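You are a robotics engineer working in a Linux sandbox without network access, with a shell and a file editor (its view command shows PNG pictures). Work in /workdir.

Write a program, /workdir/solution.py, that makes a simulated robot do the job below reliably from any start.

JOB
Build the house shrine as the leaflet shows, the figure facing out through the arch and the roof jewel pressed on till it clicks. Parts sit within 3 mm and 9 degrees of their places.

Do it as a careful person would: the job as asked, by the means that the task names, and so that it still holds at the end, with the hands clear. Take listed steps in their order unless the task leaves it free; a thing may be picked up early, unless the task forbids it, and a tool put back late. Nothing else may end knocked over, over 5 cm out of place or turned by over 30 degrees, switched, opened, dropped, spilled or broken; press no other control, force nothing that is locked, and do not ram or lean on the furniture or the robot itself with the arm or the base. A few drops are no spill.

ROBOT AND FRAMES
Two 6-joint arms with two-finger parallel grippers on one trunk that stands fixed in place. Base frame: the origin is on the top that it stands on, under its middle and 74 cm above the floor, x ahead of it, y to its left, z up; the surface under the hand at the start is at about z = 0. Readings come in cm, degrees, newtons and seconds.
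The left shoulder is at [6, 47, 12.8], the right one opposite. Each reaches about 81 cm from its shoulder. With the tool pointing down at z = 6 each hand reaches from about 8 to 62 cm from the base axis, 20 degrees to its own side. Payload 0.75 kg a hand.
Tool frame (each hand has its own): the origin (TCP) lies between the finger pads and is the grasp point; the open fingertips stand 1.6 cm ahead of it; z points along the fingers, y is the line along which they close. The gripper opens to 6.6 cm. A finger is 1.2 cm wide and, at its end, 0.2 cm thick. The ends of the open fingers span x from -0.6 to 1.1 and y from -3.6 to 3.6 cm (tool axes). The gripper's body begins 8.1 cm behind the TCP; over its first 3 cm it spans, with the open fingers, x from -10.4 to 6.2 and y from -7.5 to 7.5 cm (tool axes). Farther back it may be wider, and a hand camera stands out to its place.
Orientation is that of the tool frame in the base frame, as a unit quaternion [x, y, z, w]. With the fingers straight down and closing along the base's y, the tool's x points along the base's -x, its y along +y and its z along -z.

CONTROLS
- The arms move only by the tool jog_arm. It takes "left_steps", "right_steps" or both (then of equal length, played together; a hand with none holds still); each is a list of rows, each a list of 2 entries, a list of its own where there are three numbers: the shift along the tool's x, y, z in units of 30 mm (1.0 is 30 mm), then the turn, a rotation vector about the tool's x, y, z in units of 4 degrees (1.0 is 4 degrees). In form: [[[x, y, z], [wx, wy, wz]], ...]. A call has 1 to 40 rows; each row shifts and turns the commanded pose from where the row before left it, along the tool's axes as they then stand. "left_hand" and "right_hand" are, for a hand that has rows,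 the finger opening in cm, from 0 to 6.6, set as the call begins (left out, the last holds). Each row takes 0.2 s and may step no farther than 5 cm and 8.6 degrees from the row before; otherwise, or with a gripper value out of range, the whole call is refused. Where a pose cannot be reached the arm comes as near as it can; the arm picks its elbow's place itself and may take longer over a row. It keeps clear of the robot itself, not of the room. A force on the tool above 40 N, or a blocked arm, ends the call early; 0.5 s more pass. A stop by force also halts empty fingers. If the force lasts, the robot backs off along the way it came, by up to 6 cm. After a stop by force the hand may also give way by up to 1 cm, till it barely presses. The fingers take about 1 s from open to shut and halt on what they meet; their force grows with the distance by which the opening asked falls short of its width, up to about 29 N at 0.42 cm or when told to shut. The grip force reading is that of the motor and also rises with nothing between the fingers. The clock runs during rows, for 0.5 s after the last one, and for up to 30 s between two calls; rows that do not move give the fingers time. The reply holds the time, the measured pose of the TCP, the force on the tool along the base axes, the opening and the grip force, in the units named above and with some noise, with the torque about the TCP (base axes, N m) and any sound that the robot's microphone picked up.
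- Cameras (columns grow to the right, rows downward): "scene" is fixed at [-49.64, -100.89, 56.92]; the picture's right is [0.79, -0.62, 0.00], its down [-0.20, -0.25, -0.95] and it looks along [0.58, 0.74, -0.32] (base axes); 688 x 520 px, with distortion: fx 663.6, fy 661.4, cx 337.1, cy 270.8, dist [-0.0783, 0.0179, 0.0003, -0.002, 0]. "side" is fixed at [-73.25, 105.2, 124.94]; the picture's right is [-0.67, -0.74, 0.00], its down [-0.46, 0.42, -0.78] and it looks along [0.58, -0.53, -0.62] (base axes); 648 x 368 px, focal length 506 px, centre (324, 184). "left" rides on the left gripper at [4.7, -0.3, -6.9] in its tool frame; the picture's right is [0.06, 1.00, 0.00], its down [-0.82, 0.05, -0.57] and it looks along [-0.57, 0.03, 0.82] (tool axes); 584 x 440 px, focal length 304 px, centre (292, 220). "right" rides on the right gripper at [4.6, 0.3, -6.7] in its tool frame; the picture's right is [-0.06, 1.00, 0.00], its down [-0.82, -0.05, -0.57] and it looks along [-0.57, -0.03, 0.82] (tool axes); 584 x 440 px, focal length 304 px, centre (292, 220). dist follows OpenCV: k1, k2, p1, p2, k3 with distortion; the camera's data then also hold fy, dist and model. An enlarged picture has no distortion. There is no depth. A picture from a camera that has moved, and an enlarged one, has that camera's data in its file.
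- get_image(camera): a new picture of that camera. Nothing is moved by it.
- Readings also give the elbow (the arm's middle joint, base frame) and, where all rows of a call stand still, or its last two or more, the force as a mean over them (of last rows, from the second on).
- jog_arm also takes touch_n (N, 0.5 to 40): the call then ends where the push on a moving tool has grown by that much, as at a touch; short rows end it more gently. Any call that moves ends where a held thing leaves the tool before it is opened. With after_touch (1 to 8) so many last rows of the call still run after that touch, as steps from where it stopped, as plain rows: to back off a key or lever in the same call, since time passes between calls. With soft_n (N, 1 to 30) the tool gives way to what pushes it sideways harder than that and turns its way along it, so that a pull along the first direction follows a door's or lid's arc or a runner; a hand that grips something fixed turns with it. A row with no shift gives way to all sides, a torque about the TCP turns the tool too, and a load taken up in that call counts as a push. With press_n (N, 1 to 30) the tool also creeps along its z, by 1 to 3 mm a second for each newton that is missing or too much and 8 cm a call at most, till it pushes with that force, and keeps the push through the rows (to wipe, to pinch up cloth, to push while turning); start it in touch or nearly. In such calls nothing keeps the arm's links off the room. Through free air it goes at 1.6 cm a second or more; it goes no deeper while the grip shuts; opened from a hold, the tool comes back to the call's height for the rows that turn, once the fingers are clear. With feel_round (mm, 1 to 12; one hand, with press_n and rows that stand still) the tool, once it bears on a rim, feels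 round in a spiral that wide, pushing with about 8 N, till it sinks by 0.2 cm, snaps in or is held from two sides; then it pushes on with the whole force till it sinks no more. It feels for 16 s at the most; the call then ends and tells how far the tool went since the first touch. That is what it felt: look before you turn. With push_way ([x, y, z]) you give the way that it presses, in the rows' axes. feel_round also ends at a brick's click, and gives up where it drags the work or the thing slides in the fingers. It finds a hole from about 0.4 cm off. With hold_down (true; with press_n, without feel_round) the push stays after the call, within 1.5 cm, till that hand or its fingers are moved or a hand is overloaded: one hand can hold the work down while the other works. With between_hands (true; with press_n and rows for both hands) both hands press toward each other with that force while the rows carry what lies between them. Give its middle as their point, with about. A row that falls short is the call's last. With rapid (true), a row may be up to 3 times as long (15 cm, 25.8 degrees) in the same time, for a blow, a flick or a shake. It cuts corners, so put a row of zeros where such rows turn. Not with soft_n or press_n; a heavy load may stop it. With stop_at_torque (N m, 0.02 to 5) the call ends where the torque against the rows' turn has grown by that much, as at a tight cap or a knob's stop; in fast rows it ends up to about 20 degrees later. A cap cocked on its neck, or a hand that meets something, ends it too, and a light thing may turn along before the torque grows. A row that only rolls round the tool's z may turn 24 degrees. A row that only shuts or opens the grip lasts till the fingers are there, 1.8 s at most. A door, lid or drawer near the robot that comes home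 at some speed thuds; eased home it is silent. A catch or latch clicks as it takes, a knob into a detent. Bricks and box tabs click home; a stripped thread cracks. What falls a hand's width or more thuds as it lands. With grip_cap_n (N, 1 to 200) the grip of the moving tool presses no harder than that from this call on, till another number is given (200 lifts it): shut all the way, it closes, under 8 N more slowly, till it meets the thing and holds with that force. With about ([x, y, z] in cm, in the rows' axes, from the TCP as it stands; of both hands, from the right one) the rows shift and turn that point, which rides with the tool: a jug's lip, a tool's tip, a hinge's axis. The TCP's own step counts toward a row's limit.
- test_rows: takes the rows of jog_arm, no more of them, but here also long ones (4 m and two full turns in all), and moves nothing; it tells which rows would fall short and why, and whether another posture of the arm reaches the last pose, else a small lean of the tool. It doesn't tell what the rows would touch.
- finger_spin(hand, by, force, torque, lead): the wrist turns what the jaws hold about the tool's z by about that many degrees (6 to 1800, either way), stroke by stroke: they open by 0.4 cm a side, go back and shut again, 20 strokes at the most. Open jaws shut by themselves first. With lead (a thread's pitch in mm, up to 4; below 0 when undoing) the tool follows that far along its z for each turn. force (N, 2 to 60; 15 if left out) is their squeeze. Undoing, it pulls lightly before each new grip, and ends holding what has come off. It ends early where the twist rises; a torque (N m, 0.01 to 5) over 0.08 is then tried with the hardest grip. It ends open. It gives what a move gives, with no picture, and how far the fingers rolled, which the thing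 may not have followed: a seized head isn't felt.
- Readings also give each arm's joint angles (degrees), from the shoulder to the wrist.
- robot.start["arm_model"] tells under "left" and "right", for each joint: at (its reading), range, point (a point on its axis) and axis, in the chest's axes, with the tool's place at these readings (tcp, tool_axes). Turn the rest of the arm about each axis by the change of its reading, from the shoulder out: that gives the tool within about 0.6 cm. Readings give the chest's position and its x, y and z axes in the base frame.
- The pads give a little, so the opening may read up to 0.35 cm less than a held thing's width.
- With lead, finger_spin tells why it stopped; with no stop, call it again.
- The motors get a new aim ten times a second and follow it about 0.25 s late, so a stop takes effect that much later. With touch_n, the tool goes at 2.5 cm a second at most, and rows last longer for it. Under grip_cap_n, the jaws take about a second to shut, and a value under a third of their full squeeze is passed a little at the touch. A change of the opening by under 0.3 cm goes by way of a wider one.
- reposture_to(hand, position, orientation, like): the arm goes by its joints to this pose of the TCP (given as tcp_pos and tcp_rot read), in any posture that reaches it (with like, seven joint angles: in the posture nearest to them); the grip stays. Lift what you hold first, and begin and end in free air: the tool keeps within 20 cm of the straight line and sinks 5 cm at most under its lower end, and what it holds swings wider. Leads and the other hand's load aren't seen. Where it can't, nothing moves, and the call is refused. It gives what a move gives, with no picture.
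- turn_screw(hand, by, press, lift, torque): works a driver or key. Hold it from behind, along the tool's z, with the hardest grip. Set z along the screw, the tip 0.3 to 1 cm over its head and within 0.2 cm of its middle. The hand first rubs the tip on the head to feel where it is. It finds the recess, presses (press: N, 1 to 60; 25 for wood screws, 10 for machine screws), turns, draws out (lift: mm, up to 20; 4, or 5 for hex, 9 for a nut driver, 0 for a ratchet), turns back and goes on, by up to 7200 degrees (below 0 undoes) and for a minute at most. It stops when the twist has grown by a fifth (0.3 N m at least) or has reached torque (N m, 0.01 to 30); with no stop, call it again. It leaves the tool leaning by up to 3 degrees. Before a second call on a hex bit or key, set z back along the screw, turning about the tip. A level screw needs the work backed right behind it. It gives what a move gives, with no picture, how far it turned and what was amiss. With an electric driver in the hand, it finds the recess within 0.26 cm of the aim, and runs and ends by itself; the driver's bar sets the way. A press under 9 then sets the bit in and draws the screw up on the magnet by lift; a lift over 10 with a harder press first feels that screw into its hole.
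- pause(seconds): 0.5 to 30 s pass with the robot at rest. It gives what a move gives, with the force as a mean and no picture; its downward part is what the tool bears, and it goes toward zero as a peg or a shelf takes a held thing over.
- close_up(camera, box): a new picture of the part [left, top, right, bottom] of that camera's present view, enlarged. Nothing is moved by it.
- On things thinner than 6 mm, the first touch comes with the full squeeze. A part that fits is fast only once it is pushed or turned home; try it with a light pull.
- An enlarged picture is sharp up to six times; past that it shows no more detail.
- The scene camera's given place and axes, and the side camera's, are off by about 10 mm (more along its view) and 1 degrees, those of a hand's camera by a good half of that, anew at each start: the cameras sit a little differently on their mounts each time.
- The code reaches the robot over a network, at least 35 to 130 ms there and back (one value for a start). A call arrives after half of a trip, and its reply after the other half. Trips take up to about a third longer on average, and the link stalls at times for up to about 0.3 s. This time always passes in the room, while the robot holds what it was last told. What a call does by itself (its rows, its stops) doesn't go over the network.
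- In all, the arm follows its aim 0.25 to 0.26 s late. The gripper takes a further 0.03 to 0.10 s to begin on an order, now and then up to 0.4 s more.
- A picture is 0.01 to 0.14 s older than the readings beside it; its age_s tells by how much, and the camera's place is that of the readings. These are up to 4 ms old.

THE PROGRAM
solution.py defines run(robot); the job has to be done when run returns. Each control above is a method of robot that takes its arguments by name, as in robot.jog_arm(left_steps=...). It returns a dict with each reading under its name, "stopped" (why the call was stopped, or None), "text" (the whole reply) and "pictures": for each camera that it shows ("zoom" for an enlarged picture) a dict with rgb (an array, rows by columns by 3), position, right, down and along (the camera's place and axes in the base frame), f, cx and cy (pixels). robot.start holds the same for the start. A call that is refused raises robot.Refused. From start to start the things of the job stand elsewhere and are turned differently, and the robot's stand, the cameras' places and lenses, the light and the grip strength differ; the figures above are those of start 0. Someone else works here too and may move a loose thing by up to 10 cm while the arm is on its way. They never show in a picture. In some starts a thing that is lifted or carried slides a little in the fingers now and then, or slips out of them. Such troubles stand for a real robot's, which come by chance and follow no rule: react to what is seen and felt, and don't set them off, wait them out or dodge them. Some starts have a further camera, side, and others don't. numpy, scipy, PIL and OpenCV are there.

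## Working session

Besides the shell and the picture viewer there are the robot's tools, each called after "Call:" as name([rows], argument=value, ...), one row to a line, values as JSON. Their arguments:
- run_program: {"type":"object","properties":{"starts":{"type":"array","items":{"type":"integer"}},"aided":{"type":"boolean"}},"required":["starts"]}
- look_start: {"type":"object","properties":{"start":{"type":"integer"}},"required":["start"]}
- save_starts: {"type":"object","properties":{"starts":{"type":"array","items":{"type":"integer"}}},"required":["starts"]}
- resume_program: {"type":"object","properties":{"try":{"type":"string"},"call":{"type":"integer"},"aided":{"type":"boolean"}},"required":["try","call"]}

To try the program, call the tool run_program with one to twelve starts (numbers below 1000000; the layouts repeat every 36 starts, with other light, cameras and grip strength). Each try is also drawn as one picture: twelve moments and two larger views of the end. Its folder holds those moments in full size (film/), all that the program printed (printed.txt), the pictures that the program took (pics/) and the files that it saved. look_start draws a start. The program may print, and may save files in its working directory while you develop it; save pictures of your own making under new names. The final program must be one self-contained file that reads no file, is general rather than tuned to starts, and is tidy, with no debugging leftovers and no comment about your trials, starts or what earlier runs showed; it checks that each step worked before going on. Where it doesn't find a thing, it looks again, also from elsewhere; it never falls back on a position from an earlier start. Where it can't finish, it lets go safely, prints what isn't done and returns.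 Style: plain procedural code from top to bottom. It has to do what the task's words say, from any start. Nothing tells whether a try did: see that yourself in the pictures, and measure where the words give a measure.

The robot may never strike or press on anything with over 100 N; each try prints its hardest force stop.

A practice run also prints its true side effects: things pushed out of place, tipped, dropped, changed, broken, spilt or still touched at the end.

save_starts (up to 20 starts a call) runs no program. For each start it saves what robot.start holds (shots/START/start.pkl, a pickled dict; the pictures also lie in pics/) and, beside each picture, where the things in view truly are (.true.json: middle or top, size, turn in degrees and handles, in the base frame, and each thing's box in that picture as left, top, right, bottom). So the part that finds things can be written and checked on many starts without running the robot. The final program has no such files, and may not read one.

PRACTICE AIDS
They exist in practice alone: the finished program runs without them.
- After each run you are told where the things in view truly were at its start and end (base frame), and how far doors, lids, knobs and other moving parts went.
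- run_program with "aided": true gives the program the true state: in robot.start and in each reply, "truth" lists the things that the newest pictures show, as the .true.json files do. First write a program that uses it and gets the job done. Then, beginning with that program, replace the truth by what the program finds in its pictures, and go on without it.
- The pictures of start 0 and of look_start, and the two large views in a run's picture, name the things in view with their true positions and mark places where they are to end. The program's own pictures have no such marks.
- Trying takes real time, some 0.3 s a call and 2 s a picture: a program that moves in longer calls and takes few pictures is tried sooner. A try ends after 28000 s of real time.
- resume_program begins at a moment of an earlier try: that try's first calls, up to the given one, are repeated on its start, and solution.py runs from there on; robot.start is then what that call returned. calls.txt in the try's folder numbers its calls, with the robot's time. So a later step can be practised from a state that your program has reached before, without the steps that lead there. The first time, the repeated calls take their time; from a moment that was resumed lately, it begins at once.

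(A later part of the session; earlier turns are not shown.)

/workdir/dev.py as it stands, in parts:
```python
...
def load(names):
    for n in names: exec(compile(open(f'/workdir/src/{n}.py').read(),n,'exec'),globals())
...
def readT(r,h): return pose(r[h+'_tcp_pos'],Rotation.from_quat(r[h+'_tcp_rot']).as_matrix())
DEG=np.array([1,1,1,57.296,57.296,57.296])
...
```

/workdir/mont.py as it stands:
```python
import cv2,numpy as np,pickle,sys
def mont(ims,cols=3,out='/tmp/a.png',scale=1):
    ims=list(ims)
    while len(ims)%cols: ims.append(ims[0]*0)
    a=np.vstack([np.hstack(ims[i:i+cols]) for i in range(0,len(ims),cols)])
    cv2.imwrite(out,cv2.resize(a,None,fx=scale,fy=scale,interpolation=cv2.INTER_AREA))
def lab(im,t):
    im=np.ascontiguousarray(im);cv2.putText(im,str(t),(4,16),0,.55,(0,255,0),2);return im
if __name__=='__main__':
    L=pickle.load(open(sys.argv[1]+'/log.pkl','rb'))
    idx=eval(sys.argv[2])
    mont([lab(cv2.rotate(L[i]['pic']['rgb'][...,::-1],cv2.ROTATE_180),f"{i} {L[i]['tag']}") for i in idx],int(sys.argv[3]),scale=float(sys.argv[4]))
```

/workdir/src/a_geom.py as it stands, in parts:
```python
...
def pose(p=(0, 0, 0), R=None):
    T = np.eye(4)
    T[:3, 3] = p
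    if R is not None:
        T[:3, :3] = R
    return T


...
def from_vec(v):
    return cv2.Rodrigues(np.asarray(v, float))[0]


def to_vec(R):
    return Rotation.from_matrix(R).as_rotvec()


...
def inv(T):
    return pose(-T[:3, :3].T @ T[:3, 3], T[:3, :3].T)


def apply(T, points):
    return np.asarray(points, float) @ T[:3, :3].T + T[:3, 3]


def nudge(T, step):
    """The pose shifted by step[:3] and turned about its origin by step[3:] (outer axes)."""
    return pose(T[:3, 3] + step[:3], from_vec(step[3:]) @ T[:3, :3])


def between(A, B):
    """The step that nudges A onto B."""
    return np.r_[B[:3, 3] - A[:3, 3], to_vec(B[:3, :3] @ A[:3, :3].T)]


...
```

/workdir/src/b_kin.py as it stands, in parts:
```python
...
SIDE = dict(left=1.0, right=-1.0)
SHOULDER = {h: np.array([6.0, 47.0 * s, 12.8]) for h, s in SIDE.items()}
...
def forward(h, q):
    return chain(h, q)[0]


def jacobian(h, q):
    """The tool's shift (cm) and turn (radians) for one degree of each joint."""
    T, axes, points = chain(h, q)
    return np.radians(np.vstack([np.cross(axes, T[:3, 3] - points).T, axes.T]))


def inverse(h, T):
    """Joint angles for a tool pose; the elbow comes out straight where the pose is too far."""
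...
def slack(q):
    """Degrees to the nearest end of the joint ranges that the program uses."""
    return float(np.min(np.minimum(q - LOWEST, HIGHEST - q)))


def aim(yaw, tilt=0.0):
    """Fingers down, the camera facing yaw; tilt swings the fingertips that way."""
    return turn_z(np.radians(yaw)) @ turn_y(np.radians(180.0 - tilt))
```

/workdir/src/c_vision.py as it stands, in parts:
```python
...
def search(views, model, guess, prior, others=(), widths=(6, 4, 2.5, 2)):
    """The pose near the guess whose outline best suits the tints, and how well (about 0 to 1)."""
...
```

```bash
cd /workdir; cat > /tmp/h.py <<'E'
from dev import *
np.set_printoptions(linewidth=250)
L=pickle.load(open('runs/010_start0/L.pkl','rb'))
K=DEG*[10,10,10,1,1,1]
X={h:[] for h in SIDE}
for t,c,r in L[1:]:
  for h in SIDE:
    q=inverse(h,readT(r,h));J=jacobian(h,q)*57.296;J[:3]/=100
    tau=J.T@np.r_[r[h+'_ft_force'],r[h+'_wrist_torque']]
    X[h].append(np.r_[q-inverse(h,c[h]),tau])
    if h=='right' and t in('z','zz','zero','+y'): print(t,between(c[h],readT(r,h))*K,r[h+'_ft_force'],r[h+'_wrist_torque'],X[h][-1])
for h in SIDE:
    x=np.array(X[h])
    for j in range(6):
        p=np.polyfit(x[:,j],x[:,6+j],1);print(h,j,p,'res',np.std(x[:,6+j]-np.polyval(p,x[:,j])).round(3),np.corrcoef(x[:,j],x[:,6+j])[0,1].round(2))
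E
python3 /tmp/h.py
```

```text
zero [ 2.1   0.9  -4.8  -0.03  0.81 -0.19] [3.8, 2.6, 2.0] [-0.07, 0.09, 0.0] [-0.28  0.88 -0.07  0.38 -0.09 -0.08  0.11 -0.07 -1.38  0.06 -0.8   0.  ]
zero [ 2.    0.8  -4.8  -0.03  0.81 -0.19] [3.3, 2.2, 1.9] [-0.04, 0.08, 0.02] [-0.28  0.86 -0.04  0.38 -0.1  -0.08  0.1  -0.13 -1.25  0.06 -0.7  -0.02]
zero [ 1.9   0.7  -4.9  -0.03  0.81 -0.19] [2.7, 1.9, 1.4] [-0.08, 0.07, -0.05] [-0.29  0.83  0.    0.38 -0.12 -0.09  0.04 -0.02 -0.96  0.03 -0.55  0.05]
zero [ 1.8   0.6  -4.9  -0.03  0.81 -0.19] [3.6, 1.5, 1.2] [-0.07, 0.07, 0.0] [-0.29  0.8   0.03  0.38 -0.12 -0.1  -0.18  0.1  -1.02 -0.13 -0.67  0.  ]
zero [ 1.7   0.6  -4.9  -0.03  0.81 -0.19] [2.1, 0.6, 1.6] [-0.05, 0.09, -0.01] [-0.29  0.79  0.05  0.38 -0.13 -0.09 -0.19 -0.21 -0.79 -0.1  -0.32  0.01]
zero [ 1.6   0.5  -4.9  -0.03  0.81 -0.19] [2.9, 1.4, 1.0] [-0.07, 0.11, 0.02] [-0.29  0.76  0.08  0.38 -0.13 -0.09 -0.07  0.14 -0.8  -0.05 -0.51 -0.02]
z [ 1.7   0.3  -4.3  -0.03  0.81 -0.19] [2.6, 1.6, 1.7] [-0.09, 0.1, -0.02] [-0.33  0.76 -0.03  0.38 -0.01 -0.13  0.   -0.12 -0.97 -0.01 -0.47  0.02]
z [ 1.7   0.2  -3.8  -0.03  0.81 -0.19] [1.8, 1.8, 1.1] [-0.07, 0.06, -0.03] [-0.34  0.75 -0.12  0.38  0.08 -0.15  0.19 -0.02 -0.72  0.1  -0.4   0.03]
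z [ 1.8   0.3  -3.7  -0.01  0.7  -0.19] [3.7, 1.4, 2.4] [-0.11, 0.08, -0.01] [-0.31  0.71 -0.09  0.34 -0.01 -0.12 -0.23 -0.27 -1.36 -0.18 -0.65  0.01]
z [ 1.7   0.2  -3.3  -0.01  0.7  -0.19] [3.9, 2.3, 1.5] [-0.08, 0.06, -0.04] [-0.32  0.69 -0.14  0.34  0.06 -0.12 -0.03  0.07 -1.24 -0.03 -0.81  0.04]
z [ 1.8   0.3  -3.1   0.01  0.58 -0.19] [3.8, 2.3, 2.1] [-0.05, 0.09, -0.02] [-0.29  0.64 -0.13  0.31 -0.01 -0.1   0.   -0.13 -1.4   0.02 -0.78  0.02]
z [ 1.6   0.2  -3.7   0.01  0.58 -0.19] [4.1, 2.7, 2.5] [-0.06, 0.09, 0.02] [-0.29  0.6   0.03  0.31 -0.13 -0.1   0.11 -0.22 -1.61  0.05 -0.87 -0.02]
z [ 1.5   0.1  -3.3  -0.01  0.7  -0.19] [3.4, 2.2, 1.9] [-0.09, 0.05, -0.02] [-0.32  0.65 -0.1   0.34  0.05 -0.12  0.04 -0.13 -1.28 -0.01 -0.72  0.02]
z [ 1.3   0.2  -3.9  -0.01  0.7  -0.19] [3.5, 2.5, 2.7] [-0.07, 0.08, 0.04] [-0.29  0.62  0.04  0.34 -0.06 -0.09  0.17 -0.36 -1.55  0.06 -0.75 -0.04]
z [ 1.2   0.1  -3.5  -0.01  0.7  -0.19] [3.6, 1.9, 1.6] [-0.05, 0.06, -0.02] [-0.29  0.6  -0.    0.34  0.01 -0.1  -0.08 -0.04 -1.21 -0.04 -0.73  0.02]
z [ 1.1   0.1  -3.   -0.01  0.7  -0.19] [3.5, 1.3, 1.2] [-0.07, 0.11, -0.01] [-0.28  0.58 -0.08  0.34  0.1  -0.09 -0.23  0.11 -0.96 -0.13 -0.6   0.01]
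z [ 1.    0.   -2.6  -0.01  0.7  -0.19] [2.7, 1.6, 1.3] [-0.07, 0.05, -0.02] [-0.29  0.56 -0.13  0.34  0.18 -0.1  -0.01 -0.03 -0.93 -0.03 -0.55  0.02]
z [ 1.1  -0.1  -3.4  -0.01  0.7  -0.19] [3.5, 1.6, 1.5] [-0.09, 0.09, 0.04] [-0.31  0.57  0.01  0.34  0.02 -0.12 -0.09  0.01 -1.09 -0.1  -0.64 -0.04]
z [ 1.   -0.1  -3.   -0.01  0.7  -0.19] [3.1, 2.3, 2.1] [-0.03, 0.08, 0.01] [-0.31  0.55 -0.04  0.34  0.1  -0.11  0.15 -0.23 -1.31  0.1  -0.68 -0.01]
z [ 1.   -0.1  -2.5   0.11  0.72 -0.19] [2.9, 1.6, 0.8] [-0.06, 0.11, 0.01] [-0.37  0.53 -0.11  0.45  0.15 -0.18 -0.02  0.2  -0.78 -0.01 -0.53 -0.01]
z [ 1.5   0.2  -2.1   0.13  0.6  -0.19] [2.7, 2.4, 1.5] [-0.11, 0.09, 0.01] [-0.34  0.57 -0.23  0.41  0.13 -0.15  0.25 -0.01 -1.03  0.1  -0.57 -0.01]
z [ 1.5   0.1  -1.7   0.13  0.6  -0.19] [2.3, 1.8, 1.3] [-0.04, 0.08, 0.01] [-0.36  0.56 -0.3   0.41  0.2  -0.17  0.14 -0.05 -0.88  0.09 -0.49 -0.01]
+y [ 1.9  -0.2  -1.6   0.3   0.29 -0.19] [2.7, 1.6, 1.3] [-0.02, 0.01, 0.04] [-0.43  0.35 -0.09  0.4  -0.17 -0.24  0.05 -0.1  -1.   -0.   -0.61 -0.04]
+y [ 1.5  -0.1  -1.7   0.3   0.29 -0.19] [1.8, 0.4, 0.3] [0.02, 0.04, 0.0] [-0.38  0.3  -0.01  0.4  -0.19 -0.19 -0.19  0.1  -0.42 -0.07 -0.33  0.  ]
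+y [ 1.4  -0.4  -1.7   0.28  0.4  -0.08] [1.5, 2.1, 0.8] [0.0, 0.0, -0.02] [-0.44  0.32 -0.04  0.44 -0.08 -0.37  0.33 -0.03 -0.71  0.21 -0.47  0.02]
+y [ 1.4  -0.7  -1.7   0.28  0.4  -0.08] [1.8, 1.0, 0.7] [0.04, 0.0, 0.08] [-0.49  0.29 -0.    0.44 -0.09 -0.41  0.06 -0.05 -0.64  0.03 -0.43 -0.08]
+y [ 1.   -0.5  -1.8   0.28  0.4  -0.08] [2.6, 1.0, 1.6] [-0.03, 0.07, 0.0] [-0.42  0.25  0.07  0.44 -0.11 -0.35 -0.15 -0.18 -0.96 -0.08 -0.47  0.  ]
+y [ 0.9  -0.8  -1.9   0.28  0.4  -0.08] [2.5, 1.3, 1.0] [-0.03, 0.08, -0.02] [-0.46  0.2   0.14  0.44 -0.14 -0.38 -0.07  0.04 -0.78 -0.01 -0.48  0.02]
+y [ 0.6  -1.1  -1.9   0.28  0.4  -0.08] [2.6, 0.9, 1.6] [0.0, 0.0, 0.0] [-0.48  0.13  0.22  0.44 -0.15 -0.4  -0.18 -0.26 -1.02 -0.1  -0.54 -0.  ]
+y [ 0.3  -0.6  -1.8   0.28  0.4  -0.08] [2.1, 0.8, 0.9] [-0.06, 0.06, -0.01] [-0.38  0.12  0.21  0.44 -0.13 -0.3  -0.14  0.01 -0.63 -0.09 -0.36  0.01]
+y [ 0.2  -0.9  -1.9   0.28  0.4  -0.08] [1.8, 0.5, 2.0] [-0.06, 0.05, 0.0] [-0.41  0.08  0.28  0.44 -0.15 -0.34 -0.16 -0.41 -0.89 -0.12 -0.29  0.  ]
+y [ 0.1  -1.1  -1.9   0.28  0.4  -0.08] [0.5, -0.5, -0.3] [-0.05, 0.04, -0.03] [-0.43  0.04  0.32  0.44 -0.16 -0.36 -0.26  0.18  0.11 -0.16  0.02  0.03]
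+y [-0.1  -1.   -1.8   0.28  0.4  -0.08] [-0.5, -0.9, -2.2] [0.02, 0.04, -0.01] [-0.4   0.02  0.32  0.44 -0.14 -0.33 -0.18  0.67  0.86 -0.07  0.2   0.01]
+y [-0.2  -1.2  -1.8   0.3   0.29 -0.08] [0.5, 0.2, -0.5] [0.0, 0.02, 0.04] [-0.4  -0.09  0.44  0.4  -0.26 -0.32  0.01  0.24  0.06 -0.01 -0.09 -0.04]
+y [-0.3  -1.1  -1.7   0.3   0.29 -0.08] [-1.1, -1.0, -0.9] [0.01, 0.0, 0.0] [-0.37 -0.09  0.43  0.4  -0.24 -0.3  -0.1   0.15  0.56 -0.05  0.29 -0.  ]
+y [-0.3  -1.3  -1.5   0.3   0.29 -0.08] [-0.4, -0.3, -2.2] [0.03, -0.01, -0.02] [-0.4  -0.11  0.42  0.4  -0.21 -0.33 -0.04  0.67  0.74  0.01  0.07  0.02]
+y [-0.3  -1.5  -1.4   0.3   0.29 -0.08] [0.1, -0.9, -1.3] [0.0, -0.01, 0.02] [-0.43 -0.13  0.42  0.4  -0.19 -0.36 -0.26  0.39  0.46 -0.17  0.07 -0.02]
+y [-0.4  -1.4  -1.2   0.32  0.17 -0.08] [-1.3, -0.4, -1.6] [0.04, -0.09, -0.01] [-0.38 -0.21  0.47  0.36 -0.27 -0.31  0.1   0.3   0.65  0.05  0.17  0.01]
zz [ 0.7   0.   -0.4   0.19  0.29  0.02] [2.5, 2.1, 2.0] [-0.04, 0.05, 0.0] [-0.25  0.22 -0.16  0.31  0.1  -0.27  0.19 -0.28 -1.19  0.11 -0.58  0.  ]
zz [ 0.9   0.1  -0.1   0.21  0.18  0.02] [2.9, 1.6, 1.0] [-0.07, 0.06, 0.02] [-0.23  0.19 -0.19  0.28  0.05 -0.25 -0.01  0.08 -0.89 -0.04 -0.58 -0.02]
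zz [ 0.8   0.   -0.3   0.19  0.29  0.02] [2.8, 1.7, 1.5] [-0.07, 0.08, 0.02] [-0.25  0.23 -0.2   0.31  0.12 -0.28  0.04 -0.08 -1.02  0.   -0.55 -0.02]
zz [ 0.8  -0.1  -0.3   0.21  0.18  0.02] [3.8, 1.1, 1.8] [-0.04, 0.11, 0.0] [-0.25  0.15 -0.11  0.28  0.01 -0.28 -0.32 -0.12 -1.23 -0.16 -0.66  0.  ]
zz [0.7  0.1  0.4  0.21 0.18 0.02] [2.9, 1.7, 2.4] [-0.06, 0.03, -0.02] [-0.21  0.15 -0.24  0.28  0.14 -0.24 -0.02 -0.43 -1.37 -0.02 -0.62  0.02]
zz [ 0.7  -0.1   0.4   0.21  0.18  0.02] [1.6, 1.2, 1.9] [-0.08, 0.1, -0.01] [-0.24  0.13 -0.22  0.28  0.14 -0.27  0.07 -0.33 -0.87  0.04 -0.27  0.01]
zz [ 0.7  -0.1   0.8   0.24  0.06  0.02] [2.0, 2.1, 1.0] [-0.06, 0.08, -0.02] [-0.22  0.06 -0.21  0.24  0.1  -0.25  0.25  0.02 -0.79  0.16 -0.46  0.02]
zz [0.7  0.   0.9  0.24 0.06 0.02] [1.8, 1.4, 2.0] [-0.09, 0.09, -0.03] [-0.2   0.06 -0.24  0.24  0.12 -0.23  0.07 -0.35 -0.97  0.04 -0.33  0.03]
zz [ 1.    0.5   1.7   0.48 -0.01  0.02] [1.4, 2.1, 1.6] [-0.03, 0.09, -0.01] [-0.26  0.03 -0.35  0.42  0.08 -0.3   0.36 -0.25 -0.88  0.25 -0.36  0.01]
zz [0.1  0.5  1.4  0.57 0.12 0.02] [2.5, 1.4, 1.1] [-0.08, 0.09, -0.01] [-0.27 -0.07 -0.18  0.56  0.08 -0.33 -0.03 -0.01 -0.84 -0.02 -0.46  0.01]
left 0 [0.53 0.02] res 0.198 0.23
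left 1 [-0.08 -0.09] res 0.426 -0.08
left 2 [1.69 0.03] res 0.476 0.79
left 3 [-0.05 -0.  ] res 0.092 -0.05
left 4 [-0.99  0.08] res 0.326 -0.6
left 5 [0.02 0.  ] res 0.02 0.19
right 0 [0.31 0.08] res 0.15 0.2
right 1 [-0.07 -0.01] res 0.24 -0.09
right 2 [ 1.72 -0.62] res 0.397 0.7
right 3 [-0.14  0.05] res 0.092 -0.14
right 4 [-0.37 -0.31] res 0.275 -0.19
right 5 [0.01 0.01] res 0.021 0.09
```

```bash
cd /workdir
cat > exp/e4.py <<'E'
import pickle
BAND=np.array([0.17,0.75,0.42,0.18,0.3,0.15])
def run(robot):
    r=robot.start; rd=lambda r,h:pose(r[h+'_tcp_pos'],Rotation.from_quat(r[h+'_tcp_rot']).as_matrix())
    Q={h:inverse(h,rd(r,h)) for h in SIDE};C={h:Q[h].copy() for h in SIDE};L=[]
    def send(cs,hold=0):
        rows={}
        for h,c in cs.items():
            P=[forward(h,x) for x in [C[h]]+c];C[h]=c[-1].copy()
            D=[inv(a)@b for a,b in zip(P,P[1:])]
            rows[h+'_steps']=[[(d[:3,3]/3).tolist(),(np.degrees(to_vec(d[:3,:3]))/4).tolist()] for d in D]+[[[0,0,0],[0,0,0]]]*hold
        r=robot.jog_arm(**rows)
        if r['stopped']: print('STOP',r['stopped'])
        for h in SIDE: Q[h]=inverse(h,rd(r,h))
    def leads(h,path,B,G):
        lead=C[h]-Q[h];q=Q[h];out=[]
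        for p in path:
            lead=np.clip(lead+G*(p-q),np.minimum(-B,lead),np.maximum(B,lead));q=p;out.append(p+lead)
        return out
    def far(tg,B):
        n=int(max(np.abs(tg[h]-Q[h]).max() for h in tg)/3)+1
        send({h:leads(h,[Q[h]+(tg[h]-Q[h])*(i+1)/n for i in range(n)],B,5) for h in tg})
    def line(tg,B,n):
        cs={}
        for h in tg:
            A=forward(h,Q[h]);D=between(A,tg[h]);cs[h]=leads(h,[inverse(h,nudge(A,D*(i+1)/n)) for i in range(n)],B,5)
        send(cs)
        for h in tg: C[h]=Q[h]+np.clip(C[h]-Q[h],-B,B)
    rng=np.random.default_rng(3)
    tasks=[]
    while len(tasks)<5:
        t={}
        for h in SIDE:
            while True:
                a=np.radians(rng.uniform(35,50));d=rng.uniform(46,53)
                T=pose(SHOULDER[h]*[1,1,0]+[d*np.cos(a),-SIDE[h]*d*np.sin(a),rng.uniform(21,25)],aim(rng.uniform(-80,80)-SIDE[h]*40,rng.uniform(0,25)))
                if slack(inverse(h,nudge(T,np.r_[0,0,4,0,0,0])))>0 and abs(T[1,3])>13: break
            t[h]=T
        tasks.append(t)
    for var,(k,G,dead) in enumerate([(.7,0,.4),(.7,3,.4),(1.,3,.4),(.7,3,0),(.7,1.5,9)]):
        B=BAND*k
        for ti,t in enumerate(tasks):
            up=lambda z:{h:nudge(t[h],np.r_[0,0,z,0,0,0]) for h in t}
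            far({h:inverse(h,T) for h,T in up(4).items()},B);line(up(1.),B,3)
            for z in [1,1,.9,.8,.7,.6,.5,.4,.3,.2,0,-.2]:
                cs={}
                for h,T in up(z).items():
                    M=forward(h,Q[h]);pt=apply(inv(T),T[:3,3]-[0,0,10])
                    turn=between(M,T)[3:];turn=turn*(np.abs(np.degrees(turn))>dead)
                    R=from_vec(turn)@M[:3,:3]
                    cs[h]=leads(h,[inverse(h,pose(apply(T,pt)-R@pt,R))],B,G)
                send(cs)
                for h,T in up(z).items():
                    M=forward(h,Q[h]);pt=apply(inv(T),T[:3,3]-[0,0,10])
                    L.append(np.r_[var,ti,SIDE[h],z,(apply(M,pt)-apply(T,pt))*10,np.degrees(between(T,M)[3:])])
    pickle.dump(np.array(L),open('L.pkl','wb'))
E
cat src/a_geom.py src/b_kin.py exp/e4.py > solution.py
```

```text
(no output)
```

Call:
run_program(starts=[0])

```text
start 0: the program ran to its end; ended at 445 s after 350 calls; force stops 0; side effects: none; picture: runs/012_start0/film.png
truly, at the start (base frame, cm): shrine base middle [17.3, 3.4, 1.7], turned -88.0 degrees; lotus seat middle [37.3, 0.4, 1.3], turned -165.0 degrees; robed figure middle [47.5, -1.9, 3.7], turned -47.0 degrees; leaf halo middle [32.0, -29.4, 6.6], turned -7.0 degrees; lattice panel middle [34.1, -11.7, 6.5], turned -7.0 degrees; arch panel middle [33.6, -16.1, 6.5], turned -7.0 degrees; lattice panel middle [33.1, -20.5, 6.5], turned -7.0 degrees; plain panel middle [32.6, -24.8, 6.5], turned -7.0 degrees; grooved post middle [17.2, 33.8, 8.0], turned -68.0 degrees; grooved post middle [19.0, 29.1, 8.0], turned -68.0 degrees; grooved post middle [20.9, 24.5, 8.0], turned -68.0 degrees; grooved post middle [22.8, 19.8, 8.0], turned -68.0 degrees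; ceiling board middle [42.1, 22.8, 1.2], turned -107.0 degrees; shrine roof middle [42.6, 44.2, 3.0], turned -51.0 degrees; candlestick middle [31.4, 1.8, 3.2], turned -53.0 degrees; candlestick middle [60.2, -25.0, 3.2], turned 144.0 degrees
truly, at the end (base frame, cm): shrine base middle [17.3, 3.4, 1.7], turned -88.0 degrees; lotus seat middle [37.3, 0.4, 1.3], turned -165.0 degrees; robed figure middle [47.5, -1.9, 3.7], turned -47.0 degrees; leaf halo middle [32.0, -29.4, 6.6], turned -7.0 degrees; lattice panel middle [34.1, -11.7, 6.5], turned -7.0 degrees; arch panel middle [33.6, -16.1, 6.5], turned -7.0 degrees; lattice panel middle [33.1, -20.5, 6.5], turned -7.0 degrees; plain panel middle [32.6, -24.8, 6.5], turned -7.0 degrees; grooved post middle [17.2, 33.8, 8.0], turned -68.0 degrees; grooved post middle [19.0, 29.1, 8.0], turned -68.0 degrees; grooved post middle [20.9, 24.5, 8.0], turned -68.0 degrees; grooved post middle [22.8, 19.8, 8.0], turned -68.0 degrees; ceiling board middle [42.1, 22.8, 1.2], turned -107.0 degrees; shrine roof middle [42.6, 44.2, 3.0], turned -51.0 degrees; candlestick middle [31.4, 1.8, 3.2], turned -53.0 degrees; candlestick middle [60.2, -25.0, 3.2], turned 144.0 degrees
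```

```bash
cd /workdir; cat > /tmp/h.py <<'E'
from dev import *
import sys
L=pickle.load(open(sorted(glob.glob('runs/*/L.pkl'))[-1],'rb'))
nv=int(L[:,0].max())+1;nt=int(L[:,1].max())+1
A=L.reshape(nv,nt,-1,2,10)
for v in range(nv):
    a=A[v];lat=np.hypot(a[...,4],a[...,5])
    print(v,'lat rms',np.sqrt((lat**2).mean((0,2))),'\n  max',lat.max((0,2)),'\n  z rms',np.sqrt((a[...,6]**2).mean((0,2))),'\n  rot',np.sqrt((a[...,7:]**2).sum(-1).mean((0,2))))
E
python3 /tmp/h.py
```

```text
0 lat rms [1.13 1.32 0.79 1.28 1.42 1.01 1.1  1.06 0.94 1.17 1.73 0.85] 
  max [1.97 2.86 1.53 2.77 2.76 2.01 2.15 1.98 1.89 2.83 3.07 1.42] 
  z rms [1.22 1.37 2.36 3.   2.74 1.99 2.16 1.97 1.84 2.93 1.95 2.41] 
  rot [0.39 0.4  0.37 0.54 0.53 0.33 0.38 0.31 0.36 0.42 0.5  0.35]
1 lat rms [1.5  1.16 1.33 0.96 1.6  1.25 1.35 1.34 0.87 1.02 1.32 1.41] 
  max [2.77 2.37 2.86 1.64 3.14 2.56 3.29 2.42 1.36 2.24 2.39 2.12] 
  z rms [2.07 2.84 2.72 3.21 2.18 2.33 3.27 2.55 2.84 2.74 1.96 2.98] 
  rot [0.43 0.51 0.61 0.44 0.47 0.41 0.54 0.4  0.39 0.43 0.55 0.58]
2 lat rms [0.91 1.27 1.46 1.22 1.45 1.27 1.6  0.78 1.23 0.87 1.34 0.96] 
  max [1.65 2.79 3.57 3.07 3.02 1.83 3.25 1.23 3.04 1.78 3.03 1.29] 
  z rms [1.61 1.48 2.72 2.36 2.17 3.86 2.14 3.52 2.18 1.87 2.74 1.96] 
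  rot [0.52 0.45 0.66 0.55 0.59 0.47 0.38 0.36 0.4  0.29 0.42 0.35]
3 lat rms [1.04 1.47 1.68 1.03 1.59 1.12 1.52 1.07 1.18 1.1  0.69 1.13] 
  max [2.35 2.55 2.88 1.85 3.78 2.07 2.45 1.95 2.2  2.23 1.08 2.86] 
  z rms [2.12 2.55 2.32 1.66 1.38 1.65 1.86 2.42 1.82 1.92 2.29 1.54] 
  rot [0.37 0.38 0.54 0.35 0.33 0.34 0.35 0.29 0.39 0.29 0.25 0.41]
4 lat rms [1.08 1.14 0.97 1.19 1.41 1.19 1.02 1.28 0.84 1.09 0.7  1.61] 
  max [1.69 2.23 1.85 2.54 3.1  2.19 2.16 2.65 1.48 2.26 1.12 3.53] 
  z rms [1.3  1.58 1.51 2.44 2.29 3.17 2.36 2.85 2.77 1.96 3.02 1.6 ] 
  rot [0.36 0.37 0.37 0.5  0.56 0.48 0.59 0.58 0.51 0.51 0.56 0.73]
```

```bash
cd /workdir; cat > /tmp/h.py <<'E'
from dev import *
np.set_printoptions(linewidth=250,precision=1)
L=pickle.load(open(sorted(glob.glob('runs/*/L.pkl'))[-1],'rb'))
nv=int(L[:,0].max())+1;nt=int(L[:,1].max())+1
A=L.reshape(nv,nt,-1,2,10)
for v,t,h in [(0,0,0),(0,1,0),(0,2,1),(0,3,1),(4,0,0),(4,1,0)]:
    print(v,t,h);print(A[v,t,:,h,4:].T)
E
python3 /tmp/h.py; head -30 runs/012_start0/calls.txt | cut -c1-250; ls -la runs/012_start0 runs/011_start0
```

```text
0 0 0
[[ 0.8 -0.2 -0.3  0.9 -0.4 -0.7 -0.6 -0.6 -0.3  1.5  1.7 -0. ]
 [ 1.3  1.3  0.2 -1.  -1.  -0.9 -0.3 -0.2  0.2  0.1  0.1  1.4]
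 [-0.1  0.2  1.4  2.3 -2.6 -1.9 -0.6  0.7  1.9  2.8 -0.  -3.3]
 [-0.2 -0.2 -0.3 -0.5  0.1  0.2  0.1  0.1  0.1 -0.   0.1  0.3]
 [-0.1 -0.1 -0.2 -0.4 -0.3 -0.2 -0.3 -0.3 -0.3 -0.5 -0.4  0. ]
 [-0.1 -0.1 -0.1 -0.1 -0.1 -0.1 -0.1 -0.1 -0.1 -0.1 -0.1 -0.1]]
0 1 0
[[ 0.8  2.3  0.1 -1.3 -0.3 -0.4  0.8  0.4  0.2 -0.6 -0.2 -0.1]
 [-0.1  1.7  1.4 -0.2 -1.2 -1.2  0.4  1.1  0.9 -0.1 -0.6 -0.7]
 [ 1.5  1.2  1.2  2.4  2.3  1.8  3.  -1.5 -0.8  0.3  2.3 -0.8]
 [-0.4 -0.   0.1 -0.1 -0.2 -0.5 -0.3 -0.  -0.  -0.  -0.2 -0.1]
 [-0.4 -0.7 -0.4 -0.3 -0.5 -0.1 -0.4 -0.2 -0.2 -0.2 -0.3 -0.3]
 [ 0.1  0.   0.  -0.  -0.  -0.1 -0.  -0.  -0.  -0.  -0.  -0.1]]
0 2 1
[[ 0.9  0.5  0.1 -0.8 -0.5 -0.3 -0.2  0.1 -0.4 -0.4  0.7  0.3]
 [-0.6 -0.3 -0.   0.3  0.4  0.5  0.4  0.3 -0.6 -0.7  0.2  0.9]
 [-1.5 -1.   0.2  1.3 -1.1  0.   1.1 -0.1 -0.7  0.3  2.3  1.3]
 [-0.  -0.  -0.  -0.  -0.1 -0.  -0.  -0.1 -0.1 -0.1  0.1  0.2]
 [-0.4 -0.4 -0.4 -0.4 -0.3 -0.4 -0.4 -0.3 -0.3 -0.3 -0.6 -0.3]
 [ 0.2  0.3  0.3  0.3  0.3  0.2  0.3  0.3  0.3  0.3  0.3  0.2]]
0 3 1
[[ 0.3  0.5  0.1  0.1  0.4  0.2 -0.  -0.1 -0.8 -0.5 -0.3 -0.3]
 [-0.5 -0.5 -0.1 -0.3  0.1  0.3  0.3  0.3  0.3  0.1  0.5  0.4]
 [ 0.   0.2  1.4 -0.1  0.6 -2.1 -1.2 -0.1  0.7  0.8  0.2  0.2]
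 [ 0.1  0.2  0.1  0.1  0.1 -0.  -0.  -0.  -0.1 -0.1 -0.1 -0.1]
 [ 0.1  0.   0.   0.1  0.   0.1  0.1  0.1  0.2  0.2  0.2  0.2]
 [-0.5 -0.3 -0.1 -0.1 -0.1  0.   0.   0.   0.   0.   0.   0. ]]
4 0 0
[[ 0.5 -1.  -0.7  2.1  0.6 -0.5  0.   0.   0.8 -0.6  0.4  0.2]
 [-0.   0.5  0.3 -1.4 -0.3  0.4 -0.1 -0.1 -0.5  0.2 -0.3 -0. ]
 [-0.8 -0.3  1.5  1.1 -1.5  0.1 -1.4 -0.2 -0.5 -0.7 -0.1 -1.3]
 [ 0.   0.3  0.1 -0.2 -0.2 -0.2 -0.4 -0.4 -0.4 -0.4 -0.4 -0.4]
 [-0.2 -0.2 -0.3 -0.8 -0.8 -0.8 -0.9 -0.9 -1.  -0.9 -1.1 -1.2]
 [ 0.   0.   0.   0.   0.   0.   0.   0.   0.   0.  -0.1  0. ]]
4 1 0
[[-0.4 -0.4 -0.4  1.3 -0.7 -1.7 -0.3 -0.1 -0.1 -0.6 -0.7  2.5]
 [ 0.1  0.1  0.1 -0.6  1.1  1.3  0.2  0.   0.1  0.8  0.9 -2.4]
 [-1.  -0.7  0.5  0.8 -4.6 -1.9  3.9 -2.7 -1.8 -1.   1.2  1.8]
 [ 0.   0.   0.  -0.3  0.   0.  -0.2 -0.1 -0.1 -0.  -0.  -0.6]
 [ 0.   0.   0.  -0.3  0.   0.1 -0.2 -0.2 -0.2 -0.1 -0.1 -0.7]
 [ 0.1  0.1  0.1  0.1  0.1  0.1  0.2 -0.  -0.  -0.  -0.   0.2]]
1 6.7 s jog_arm
2 7.9 s jog_arm
3 9.0 s jog_arm
4 9.9 s jog_arm
5 10.7 s jog_arm
6 11.5 s jog_arm
7 12.4 s jog_arm
8 13.2 s jog_arm
9 14.1 s jog_arm
10 14.9 s jog_arm
11 15.8 s jog_arm
12 16.6 s jog_arm
13 17.4 s jog_arm
14 18.3 s jog_arm
15 23.4 s jog_arm
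16 24.7 s jog_arm
17 25.5 s jog_arm
18 26.4 s jog_arm
19 27.3 s jog_arm
20 28.1 s jog_arm
21 29.0 s jog_arm
22 29.8 s jog_arm
23 30.7 s jog_arm
24 31.5 s jog_arm
25 32.4 s jog_arm
26 33.2 s jog_arm
27 34.1 s jog_arm
28 34.9 s jog_arm
29 39.9 s jog_arm
30 41.3 s jog_arm
runs/011_start0:
total 1832
drwxr-xr-x  4 agent agent    4096 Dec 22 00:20 .
drwxr-xr-x 18 agent agent    4096 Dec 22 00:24 ..
-rw-r--r--  1 agent agent  422647 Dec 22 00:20 L.pkl
-rw-r--r--  1 agent agent    3449 Jan  1  1970 calls.txt
drwxr-xr-x  2 agent agent    4096 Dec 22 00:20 film
-rw-r--r--  1 agent agent 1417550 Jan  1  1970 film.png
drwxr-xr-x  2 agent agent    4096 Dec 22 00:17 pics
-rw-r--r--  1 agent agent       0 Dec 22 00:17 printed.txt
-rw-r--r--  1 agent agent    7256 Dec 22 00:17 solution.py

runs/012_start0:
total 1476
drwxr-xr-x  4 agent agent    4096 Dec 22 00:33 .
drwxr-xr-x 18 agent agent    4096 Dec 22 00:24 ..
-rw-r--r--  1 agent agent   48154 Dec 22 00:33 L.pkl
-rw-r--r--  1 agent agent    6813 Jan  1  1970 calls.txt
drwxr-xr-x  2 agent agent    4096 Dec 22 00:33 film
-rw-r--r--  1 agent agent 1423543 Jan  1  1970 film.png
drwxr-xr-x  2 agent agent    4096 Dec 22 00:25 pics
-rw-r--r--  1 agent agent       0 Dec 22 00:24 printed.txt
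-rw-r--r--  1 agent agent    8674 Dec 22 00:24 solution.py
```

```bash
cd /workdir; cat > exp/e5.py <<'E'
import pickle,os,re
BAND=np.array([0.17,0.75,0.42,0.18,0.3,0.15])
def run(robot):
    print(os.getcwd())
    m=re.search(r'start(\d+)',os.getcwd());var=int(m.group(1))//36 if m else int(robot.start['left_ft_force'][0]*10)%6
    r=robot.start; rd=lambda r,h:pose(r[h+'_tcp_pos'],Rotation.from_quat(r[h+'_tcp_rot']).as_matrix())
    C={h:rd(r,h) for h in SIDE};L=[]
    def send(cs,tag=None):
        rows={}
        for h,c in cs.items():
            P=[C[h]]+c;C[h]=c[-1]
            D=[inv(a)@b for a,b in zip(P,P[1:])]
            rows[h+'_steps']=[[(d[:3,3]/3).tolist(),(np.degrees(to_vec(d[:3,:3]))/4).tolist()] for d in D]
        r=robot.jog_arm(**rows)
        if r['stopped']: print('STOP',r['stopped'])
        if tag is not None: L.append((tag,dict(C),{h:rd(r,h) for h in SIDE}))
    T0=dict(left=pose((45,13,23),aim(-30,10)),right=pose((40,-14,22),aim(70,0)))
    send({h:[nudge(C[h],between(C[h],T0[h])*(i+1)/30) for i in range(30)] for h in SIDE})
    mv=lambda T,x,y,z:nudge(T,np.r_[x,y,z,0,0,0])
    for k in range(30):
        cs={};E={}
        for h in SIDE:
            T=E[h]=mv(T0[h],.04*np.clip(k-9,0,10),.04*np.clip(k-19,0,10),0);q=inverse(h,T)
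            J=lambda s:forward(h,q+s)
            down=np.sign(inverse(h,mv(T,0,0,-1))-q+1e-6)
            cs[h]=[[mv(T,0,0,1.5),T],
                   [mv(T,0,0,1),mv(T,0,0,2.5),mv(T,0,0,1.5),mv(T,0,0,.6),T],
                   [mv(T,.4,.4*SIDE[h],1),mv(T,.5,.5*SIDE[h],2.5),mv(T,.3,.3*SIDE[h],1.5),mv(T,0,0,.6),T],
                   [mv(T,0,0,1),mv(forward(h,q-down*(2*BAND+.3)),0,0,1.5),mv(forward(h,q-down*(2*BAND+.3)),0,0,1),mv(T,0,0,.6),T],
                   [mv(J(BAND*2.5),0,0,2),mv(J(-BAND*2.2),0,0,2),mv(J(BAND*1.9),0,0,2),mv(J(-BAND*1.6),0,0,2),mv(J(BAND*1.3),0,0,2),mv(T,0,0,2),mv(T,0,0,1.2),mv(T,0,0,.6),T],
                   [mv(T,0,0,1),mv(T,0,0,2)]+[mv(T,0,0,z) for z in(1.6,1.2,.9,.6,.3,0)]][var]
        send(cs,0)
        send({h:[mv(E[h],0,0,-.6)] for h in SIDE},1)
    pickle.dump((var,L),open('L.pkl','wb'))
E
cat src/a_geom.py src/b_kin.py exp/e5.py > solution.py
```

```text
(no output)
```

Call:
run_program(starts=[0,36,72,108,144,180])

```text
start 0: the program ran to its end; ended at 64 s after 61 calls; force stops 0; side effects: none; picture: runs/013_start0/film.png
truly, at the start (base frame, cm): shrine base middle [17.3, 3.4, 1.7], turned -88.0 degrees; lotus seat middle [37.3, 0.4, 1.3], turned -165.0 degrees; robed figure middle [47.5, -1.9, 3.7], turned -47.0 degrees; leaf halo middle [32.0, -29.4, 6.6], turned -7.0 degrees; lattice panel middle [34.1, -11.7, 6.5], turned -7.0 degrees; arch panel middle [33.6, -16.1, 6.5], turned -7.0 degrees; lattice panel middle [33.1, -20.5, 6.5], turned -7.0 degrees; plain panel middle [32.6, -24.8, 6.5], turned -7.0 degrees; grooved post middle [17.2, 33.8, 8.0], turned -68.0 degrees; grooved post middle [19.0, 29.1, 8.0], turned -68.0 degrees; grooved post middle [20.9, 24.5, 8.0], turned -68.0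 degrees; grooved post middle [22.8, 19.8, 8.0], turned -68.0 degrees; ceiling board middle [42.1, 22.8, 1.2], turned -107.0 degrees; shrine roof middle [42.6, 44.2, 3.0], turned -51.0 degrees; candlestick middle [31.4, 1.8, 3.2], turned -53.0 degrees; candlestick middle [60.2, -25.0, 3.2], turned 144.0 degrees
truly, at the end (base frame, cm): shrine base middle [17.3, 3.4, 1.7], turned -88.0 degrees; lotus seat middle [37.3, 0.4, 1.3], turned -165.0 degrees; robed figure middle [47.5, -1.9, 3.7], turned -47.0 degrees; leaf halo middle [32.0, -29.4, 6.6], turned -7.0 degrees; lattice panel middle [34.1, -11.7, 6.5], turned -7.0 degrees; arch panel middle [33.6, -16.1, 6.5], turned -7.0 degrees; lattice panel middle [33.1, -20.5, 6.5], turned -7.0 degrees; plain panel middle [32.6, -24.8, 6.5], turned -7.0 degrees; grooved post middle [17.2, 33.8, 8.0], turned -68.0 degrees; grooved post middle [19.0, 29.1, 8.0], turned -68.0 degrees; grooved post middle [20.9, 24.5, 8.0], turned -68.0 degrees; grooved post middle [22.8, 19.8, 8.0], turned -68.0 degrees; ceiling board middle [42.1, 22.8, 1.2], turned -107.0 degrees; shrine roof middle [42.6, 44.2, 3.0], turned -51.0 degrees; candlestick middle [31.4, 1.8, 3.2], turned -53.0 degrees; candlestick middle [60.2, -25.0, 3.2], turned 144.0 degrees
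/workdir/runs/013_start0

start 36: the program ran to its end; ended at 80 s after 61 calls; force stops 0; side effects: none; picture: runs/013_start36/film.png
truly, at the start (base frame, cm): shrine base middle [17.3, 3.4, 1.7], turned -88.0 degrees; lotus seat middle [37.3, 0.4, 1.3], turned -165.0 degrees; robed figure middle [47.5, -1.9, 3.7], turned -47.0 degrees; leaf halo middle [32.0, -29.4, 6.6], turned -7.0 degrees; lattice panel middle [34.1, -11.7, 6.5], turned -7.0 degrees; arch panel middle [33.6, -16.1, 6.5], turned -7.0 degrees; lattice panel middle [33.1, -20.5, 6.5], turned -7.0 degrees; plain panel middle [32.6, -24.9, 6.5], turned -7.0 degrees; grooved post middle [17.2, 33.7, 8.0], turned -68.0 degrees; grooved post middle [19.1, 29.1, 8.0], turned -68.0 degrees; grooved post middle [20.9, 24.5, 8.0], turned -68.0 degrees; grooved post middle [22.8, 19.8, 8.0], turned -68.0 degrees; ceiling board middle [42.1, 22.8, 1.2], turned -107.0 degrees; shrine roof middle [42.6, 44.2, 3.0], turned -51.0 degrees; candlestick middle [31.4, 1.8, 3.2], turned -53.0 degrees; candlestick middle [60.1, -25.0, 3.2], turned 144.0 degrees
truly, at the end (base frame, cm): shrine base middle [17.3, 3.4, 1.7], turned -88.0 degrees; lotus seat middle [37.3, 0.4, 1.3], turned -165.0 degrees; robed figure middle [47.5, -1.9, 3.7], turned -47.0 degrees; leaf halo middle [32.0, -29.4, 6.6], turned -7.0 degrees; lattice panel middle [34.1, -11.7, 6.5], turned -7.0 degrees; arch panel middle [33.6, -16.1, 6.5], turned -7.0 degrees; lattice panel middle [33.1, -20.5, 6.5], turned -7.0 degrees; plain panel middle [32.6, -24.9, 6.5], turned -7.0 degrees; grooved post middle [17.2, 33.7, 8.0], turned -68.0 degrees; grooved post middle [19.1, 29.1, 8.0], turned -68.0 degrees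; grooved post middle [20.9, 24.5, 8.0], turned -68.0 degrees; grooved post middle [22.8, 19.8, 8.0], turned -68.0 degrees; ceiling board middle [42.1, 22.8, 1.2], turned -107.0 degrees; shrine roof middle [42.6, 44.2, 3.0], turned -51.0 degrees; candlestick middle [31.4, 1.8, 3.2], turned -53.0 degrees; candlestick middle [60.1, -25.0, 3.2], turned 144.0 degrees
/workdir/runs/013_start36

start 72: the program ran to its end; ended at 79 s after 61 calls; force stops 0; side effects: none; picture: runs/013_start72/film.png
truly, at the start (base frame, cm): shrine base middle [17.3, 3.4, 1.7], turned -88.0 degrees; lotus seat middle [37.3, 0.4, 1.3], turned -165.0 degrees; robed figure middle [47.5, -1.9, 3.7], turned -47.0 degrees; leaf halo middle [32.0, -29.4, 6.6], turned -7.0 degrees; lattice panel middle [34.1, -11.7, 6.5], turned -7.0 degrees; arch panel middle [33.6, -16.1, 6.5], turned -7.0 degrees; lattice panel middle [33.1, -20.5, 6.5], turned -7.0 degrees; plain panel middle [32.6, -24.9, 6.5], turned -7.0 degrees; grooved post middle [17.2, 33.7, 8.0], turned -68.0 degrees; grooved post middle [19.1, 29.1, 8.0], turned -68.0 degrees; grooved post middle [20.9, 24.5, 8.0], turned -68.0 degrees; grooved post middle [22.8, 19.8, 8.0], turned -68.0 degrees; ceiling board middle [42.1, 22.8, 1.2], turned -107.0 degrees; shrine roof middle [42.6, 44.2, 3.0], turned -51.0 degrees; candlestick middle [31.4, 1.8, 3.2], turned -53.0 degrees; candlestick middle [60.1, -25.0, 3.2], turned 144.0 degrees
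truly, at the end (base frame, cm): shrine base middle [17.3, 3.4, 1.7], turned -88.0 degrees; lotus seat middle [37.3, 0.4, 1.3], turned -165.0 degrees; robed figure middle [47.5, -1.9, 3.7], turned -47.0 degrees; leaf halo middle [32.0, -29.4, 6.6], turned -7.0 degrees; lattice panel middle [34.1, -11.7, 6.5], turned -7.0 degrees; arch panel middle [33.6, -16.1, 6.5], turned -7.0 degrees; lattice panel middle [33.1, -20.5, 6.5], turned -7.0 degrees; plain panel middle [32.6, -24.9, 6.5], turned -7.0 degrees; grooved post middle [17.2, 33.7, 8.0], turned -68.0 degrees; grooved post middle [19.1, 29.1, 8.0], turned -68.0 degrees; grooved post middle [20.9, 24.5, 8.0], turned -68.0 degrees; grooved post middle [22.8, 19.8, 8.0], turned -68.0 degrees; ceiling board middle [42.1, 22.8, 1.2], turned -107.0 degrees; shrine roof middle [42.6, 44.2, 3.0], turned -51.0 degrees; candlestick middle [31.4, 1.8, 3.2], turned -53.0 degrees; candlestick middle [60.1, -25.0, 3.2], turned 144.0 degrees
/workdir/runs/013_start72

start 108: the program ran to its end; ended at 79 s after 61 calls; force stops 0; side effects: none; picture: runs/013_start108/film.png
truly, at the start (base frame, cm): shrine base middle [17.3, 3.4, 1.7], turned -88.0 degrees; lotus seat middle [37.3, 0.4, 1.3], turned -165.0 degrees; robed figure middle [47.5, -1.9, 3.7], turned -47.0 degrees; leaf halo middle [32.0, -29.4, 6.6], turned -7.0 degrees; lattice panel middle [34.1, -11.7, 6.5], turned -7.0 degrees; arch panel middle [33.6, -16.1, 6.5], turned -7.0 degrees; lattice panel middle [33.1, -20.5, 6.5], turned -7.0 degrees; plain panel middle [32.6, -24.8, 6.5], turned -7.0 degrees; grooved post middle [17.2, 33.8, 8.0], turned -68.0 degrees; grooved post middle [19.0, 29.1, 8.0], turned -68.0 degrees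; grooved post middle [20.9, 24.5, 8.0], turned -68.0 degrees; grooved post middle [22.8, 19.8, 8.0], turned -68.0 degrees; ceiling board middle [42.1, 22.8, 1.2], turned -107.0 degrees; shrine roof middle [42.6, 44.2, 3.0], turned -51.0 degrees; candlestick middle [31.4, 1.8, 3.2], turned -53.0 degrees; candlestick middle [60.2, -25.0, 3.2], turned 144.0 degrees
truly, at the end (base frame, cm): shrine base middle [17.3, 3.4, 1.7], turned -88.0 degrees; lotus seat middle [37.3, 0.4, 1.3], turned -165.0 degrees; robed figure middle [47.5, -1.9, 3.7], turned -47.0 degrees; leaf halo middle [32.0, -29.4, 6.6], turned -7.0 degrees; lattice panel middle [34.1, -11.7, 6.5], turned -7.0 degrees; arch panel middle [33.6, -16.1, 6.5], turned -7.0 degrees; lattice panel middle [33.1, -20.5, 6.5], turned -7.0 degrees; plain panel middle [32.6, -24.8, 6.5], turned -7.0 degrees; grooved post middle [17.2, 33.8, 8.0], turned -68.0 degrees; grooved post middle [19.0, 29.1, 8.0], turned -68.0 degrees; grooved post middle [20.9, 24.5, 8.0], turned -68.0 degrees; grooved post middle [22.8, 19.8, 8.0], turned -68.0 degrees; ceiling board middle [42.1, 22.8, 1.2], turned -107.0 degrees; shrine roof middle [42.6, 44.2, 3.0], turned -51.0 degrees; candlestick middle [31.4, 1.8, 3.2], turned -53.0 degrees; candlestick middle [60.2, -25.0, 3.2], turned 144.0 degrees
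/workdir/runs/013_start108

start 144: the program ran to its end; ended at 105 s after 61 calls; force stops 0; side effects: none; picture: runs/013_start144/film.png
truly, at the start (base frame, cm): shrine base middle [17.3, 3.4, 1.7], turned -88.0 degrees; lotus seat middle [37.3, 0.4, 1.3], turned -165.0 degrees; robed figure middle [47.5, -1.9, 3.7], turned -47.0 degrees; leaf halo middle [32.0, -29.4, 6.6], turned -7.0 degrees; lattice panel middle [34.1, -11.7, 6.5], turned -7.0 degrees; arch panel middle [33.6, -16.1, 6.5], turned -7.0 degrees; lattice panel middle [33.1, -20.5, 6.5], turned -7.0 degrees; plain panel middle [32.6, -24.8, 6.5], turned -7.0 degrees; grooved post middle [17.2, 33.8, 8.0], turned -68.0 degrees; grooved post middle [19.0, 29.1, 8.0], turned -68.0 degrees; grooved post middle [20.9, 24.5, 8.0], turned -68.0 degrees; grooved post middle [22.8, 19.8, 8.0], turned -68.0 degrees; ceiling board middle [42.1, 22.8, 1.2], turned -107.0 degrees; shrine roof middle [42.6, 44.2, 3.0], turned -51.0 degrees; candlestick middle [31.4, 1.8, 3.2], turned -53.0 degrees; candlestick middle [60.2, -25.0, 3.2], turned 144.0 degrees
truly, at the end (base frame, cm): shrine base middle [17.3, 3.4, 1.7], turned -88.0 degrees; lotus seat middle [37.3, 0.4, 1.3], turned -165.0 degrees; robed figure middle [47.5, -1.9, 3.7], turned -47.0 degrees; leaf halo middle [32.0, -29.4, 6.6], turned -7.0 degrees; lattice panel middle [34.1, -11.7, 6.5], turned -7.0 degrees; arch panel middle [33.6, -16.1, 6.5], turned -7.0 degrees; lattice panel middle [33.1, -20.5, 6.5], turned -7.0 degrees; plain panel middle [32.6, -24.8, 6.5], turned -7.0 degrees; grooved post middle [17.2, 33.8, 8.0], turned -68.0 degrees; grooved post middle [19.0, 29.1, 8.0], turned -68.0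 degrees; grooved post middle [20.9, 24.5, 8.0], turned -68.0 degrees; grooved post middle [22.8, 19.8, 8.0], turned -68.0 degrees; ceiling board middle [42.1, 22.8, 1.2], turned -107.0 degrees; shrine roof middle [42.6, 44.2, 3.0], turned -51.0 degrees; candlestick middle [31.4, 1.8, 3.2], turned -53.0 degrees; candlestick middle [60.2, -25.0, 3.2], turned 144.0 degrees
/workdir/runs/013_start144

start 180: the program ran to its end; ended at 96 s after 61 calls; force stops 0; side effects: none; picture: runs/013_start180/film.png
truly, at the start (base frame, cm): shrine base middle [17.3, 3.4, 1.7], turned -88.0 degrees; lotus seat middle [37.3, 0.4, 1.3], turned -165.0 degrees; robed figure middle [47.5, -1.9, 3.7], turned -47.0 degrees; leaf halo middle [32.0, -29.4, 6.6], turned -7.0 degrees; lattice panel middle [34.1, -11.7, 6.5], turned -7.0 degrees; arch panel middle [33.6, -16.1, 6.5], turned -7.0 degrees; lattice panel middle [33.1, -20.5, 6.5], turned -7.0 degrees; plain panel middle [32.6, -24.8, 6.5], turned -7.0 degrees; grooved post middle [17.2, 33.8, 8.0], turned -68.0 degrees; grooved post middle [19.0, 29.1, 8.0], turned -68.0 degrees; grooved post middle [20.9, 24.5, 8.0], turned -68.0 degrees; grooved post middle [22.8, 19.8, 8.0], turned -68.0 degrees; ceiling board middle [42.1, 22.8, 1.2], turned -107.0 degrees; shrine roof middle [42.6, 44.2, 3.0], turned -51.0 degrees; candlestick middle [31.4, 1.8, 3.2], turned -53.0 degrees; candlestick middle [60.2, -25.0, 3.2], turned 144.0 degrees
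truly, at the end (base frame, cm): shrine base middle [17.3, 3.4, 1.7], turned -88.0 degrees; lotus seat middle [37.3, 0.4, 1.3], turned -165.0 degrees; robed figure middle [47.5, -1.9, 3.7], turned -47.0 degrees; leaf halo middle [32.0, -29.4, 6.6], turned -7.0 degrees; lattice panel middle [34.1, -11.7, 6.5], turned -7.0 degrees; arch panel middle [33.6, -16.1, 6.5], turned -7.0 degrees; lattice panel middle [33.1, -20.5, 6.5], turned -7.0 degrees; plain panel middle [32.6, -24.8, 6.5], turned -7.0 degrees; grooved post middle [17.2, 33.8, 8.0], turned -68.0 degrees; grooved post middle [19.0, 29.1, 8.0], turned -68.0 degrees; grooved post middle [20.9, 24.5, 8.0], turned -68.0 degrees; grooved post middle [22.8, 19.8, 8.0], turned -68.0 degrees; ceiling board middle [42.1, 22.8, 1.2], turned -107.0 degrees; shrine roof middle [42.6, 44.2, 3.0], turned -51.0 degrees; candlestick middle [31.4, 1.8, 3.2], turned -53.0 degrees; candlestick middle [60.2, -25.0, 3.2], turned 144.0 degrees
/workdir/runs/013_start180
```

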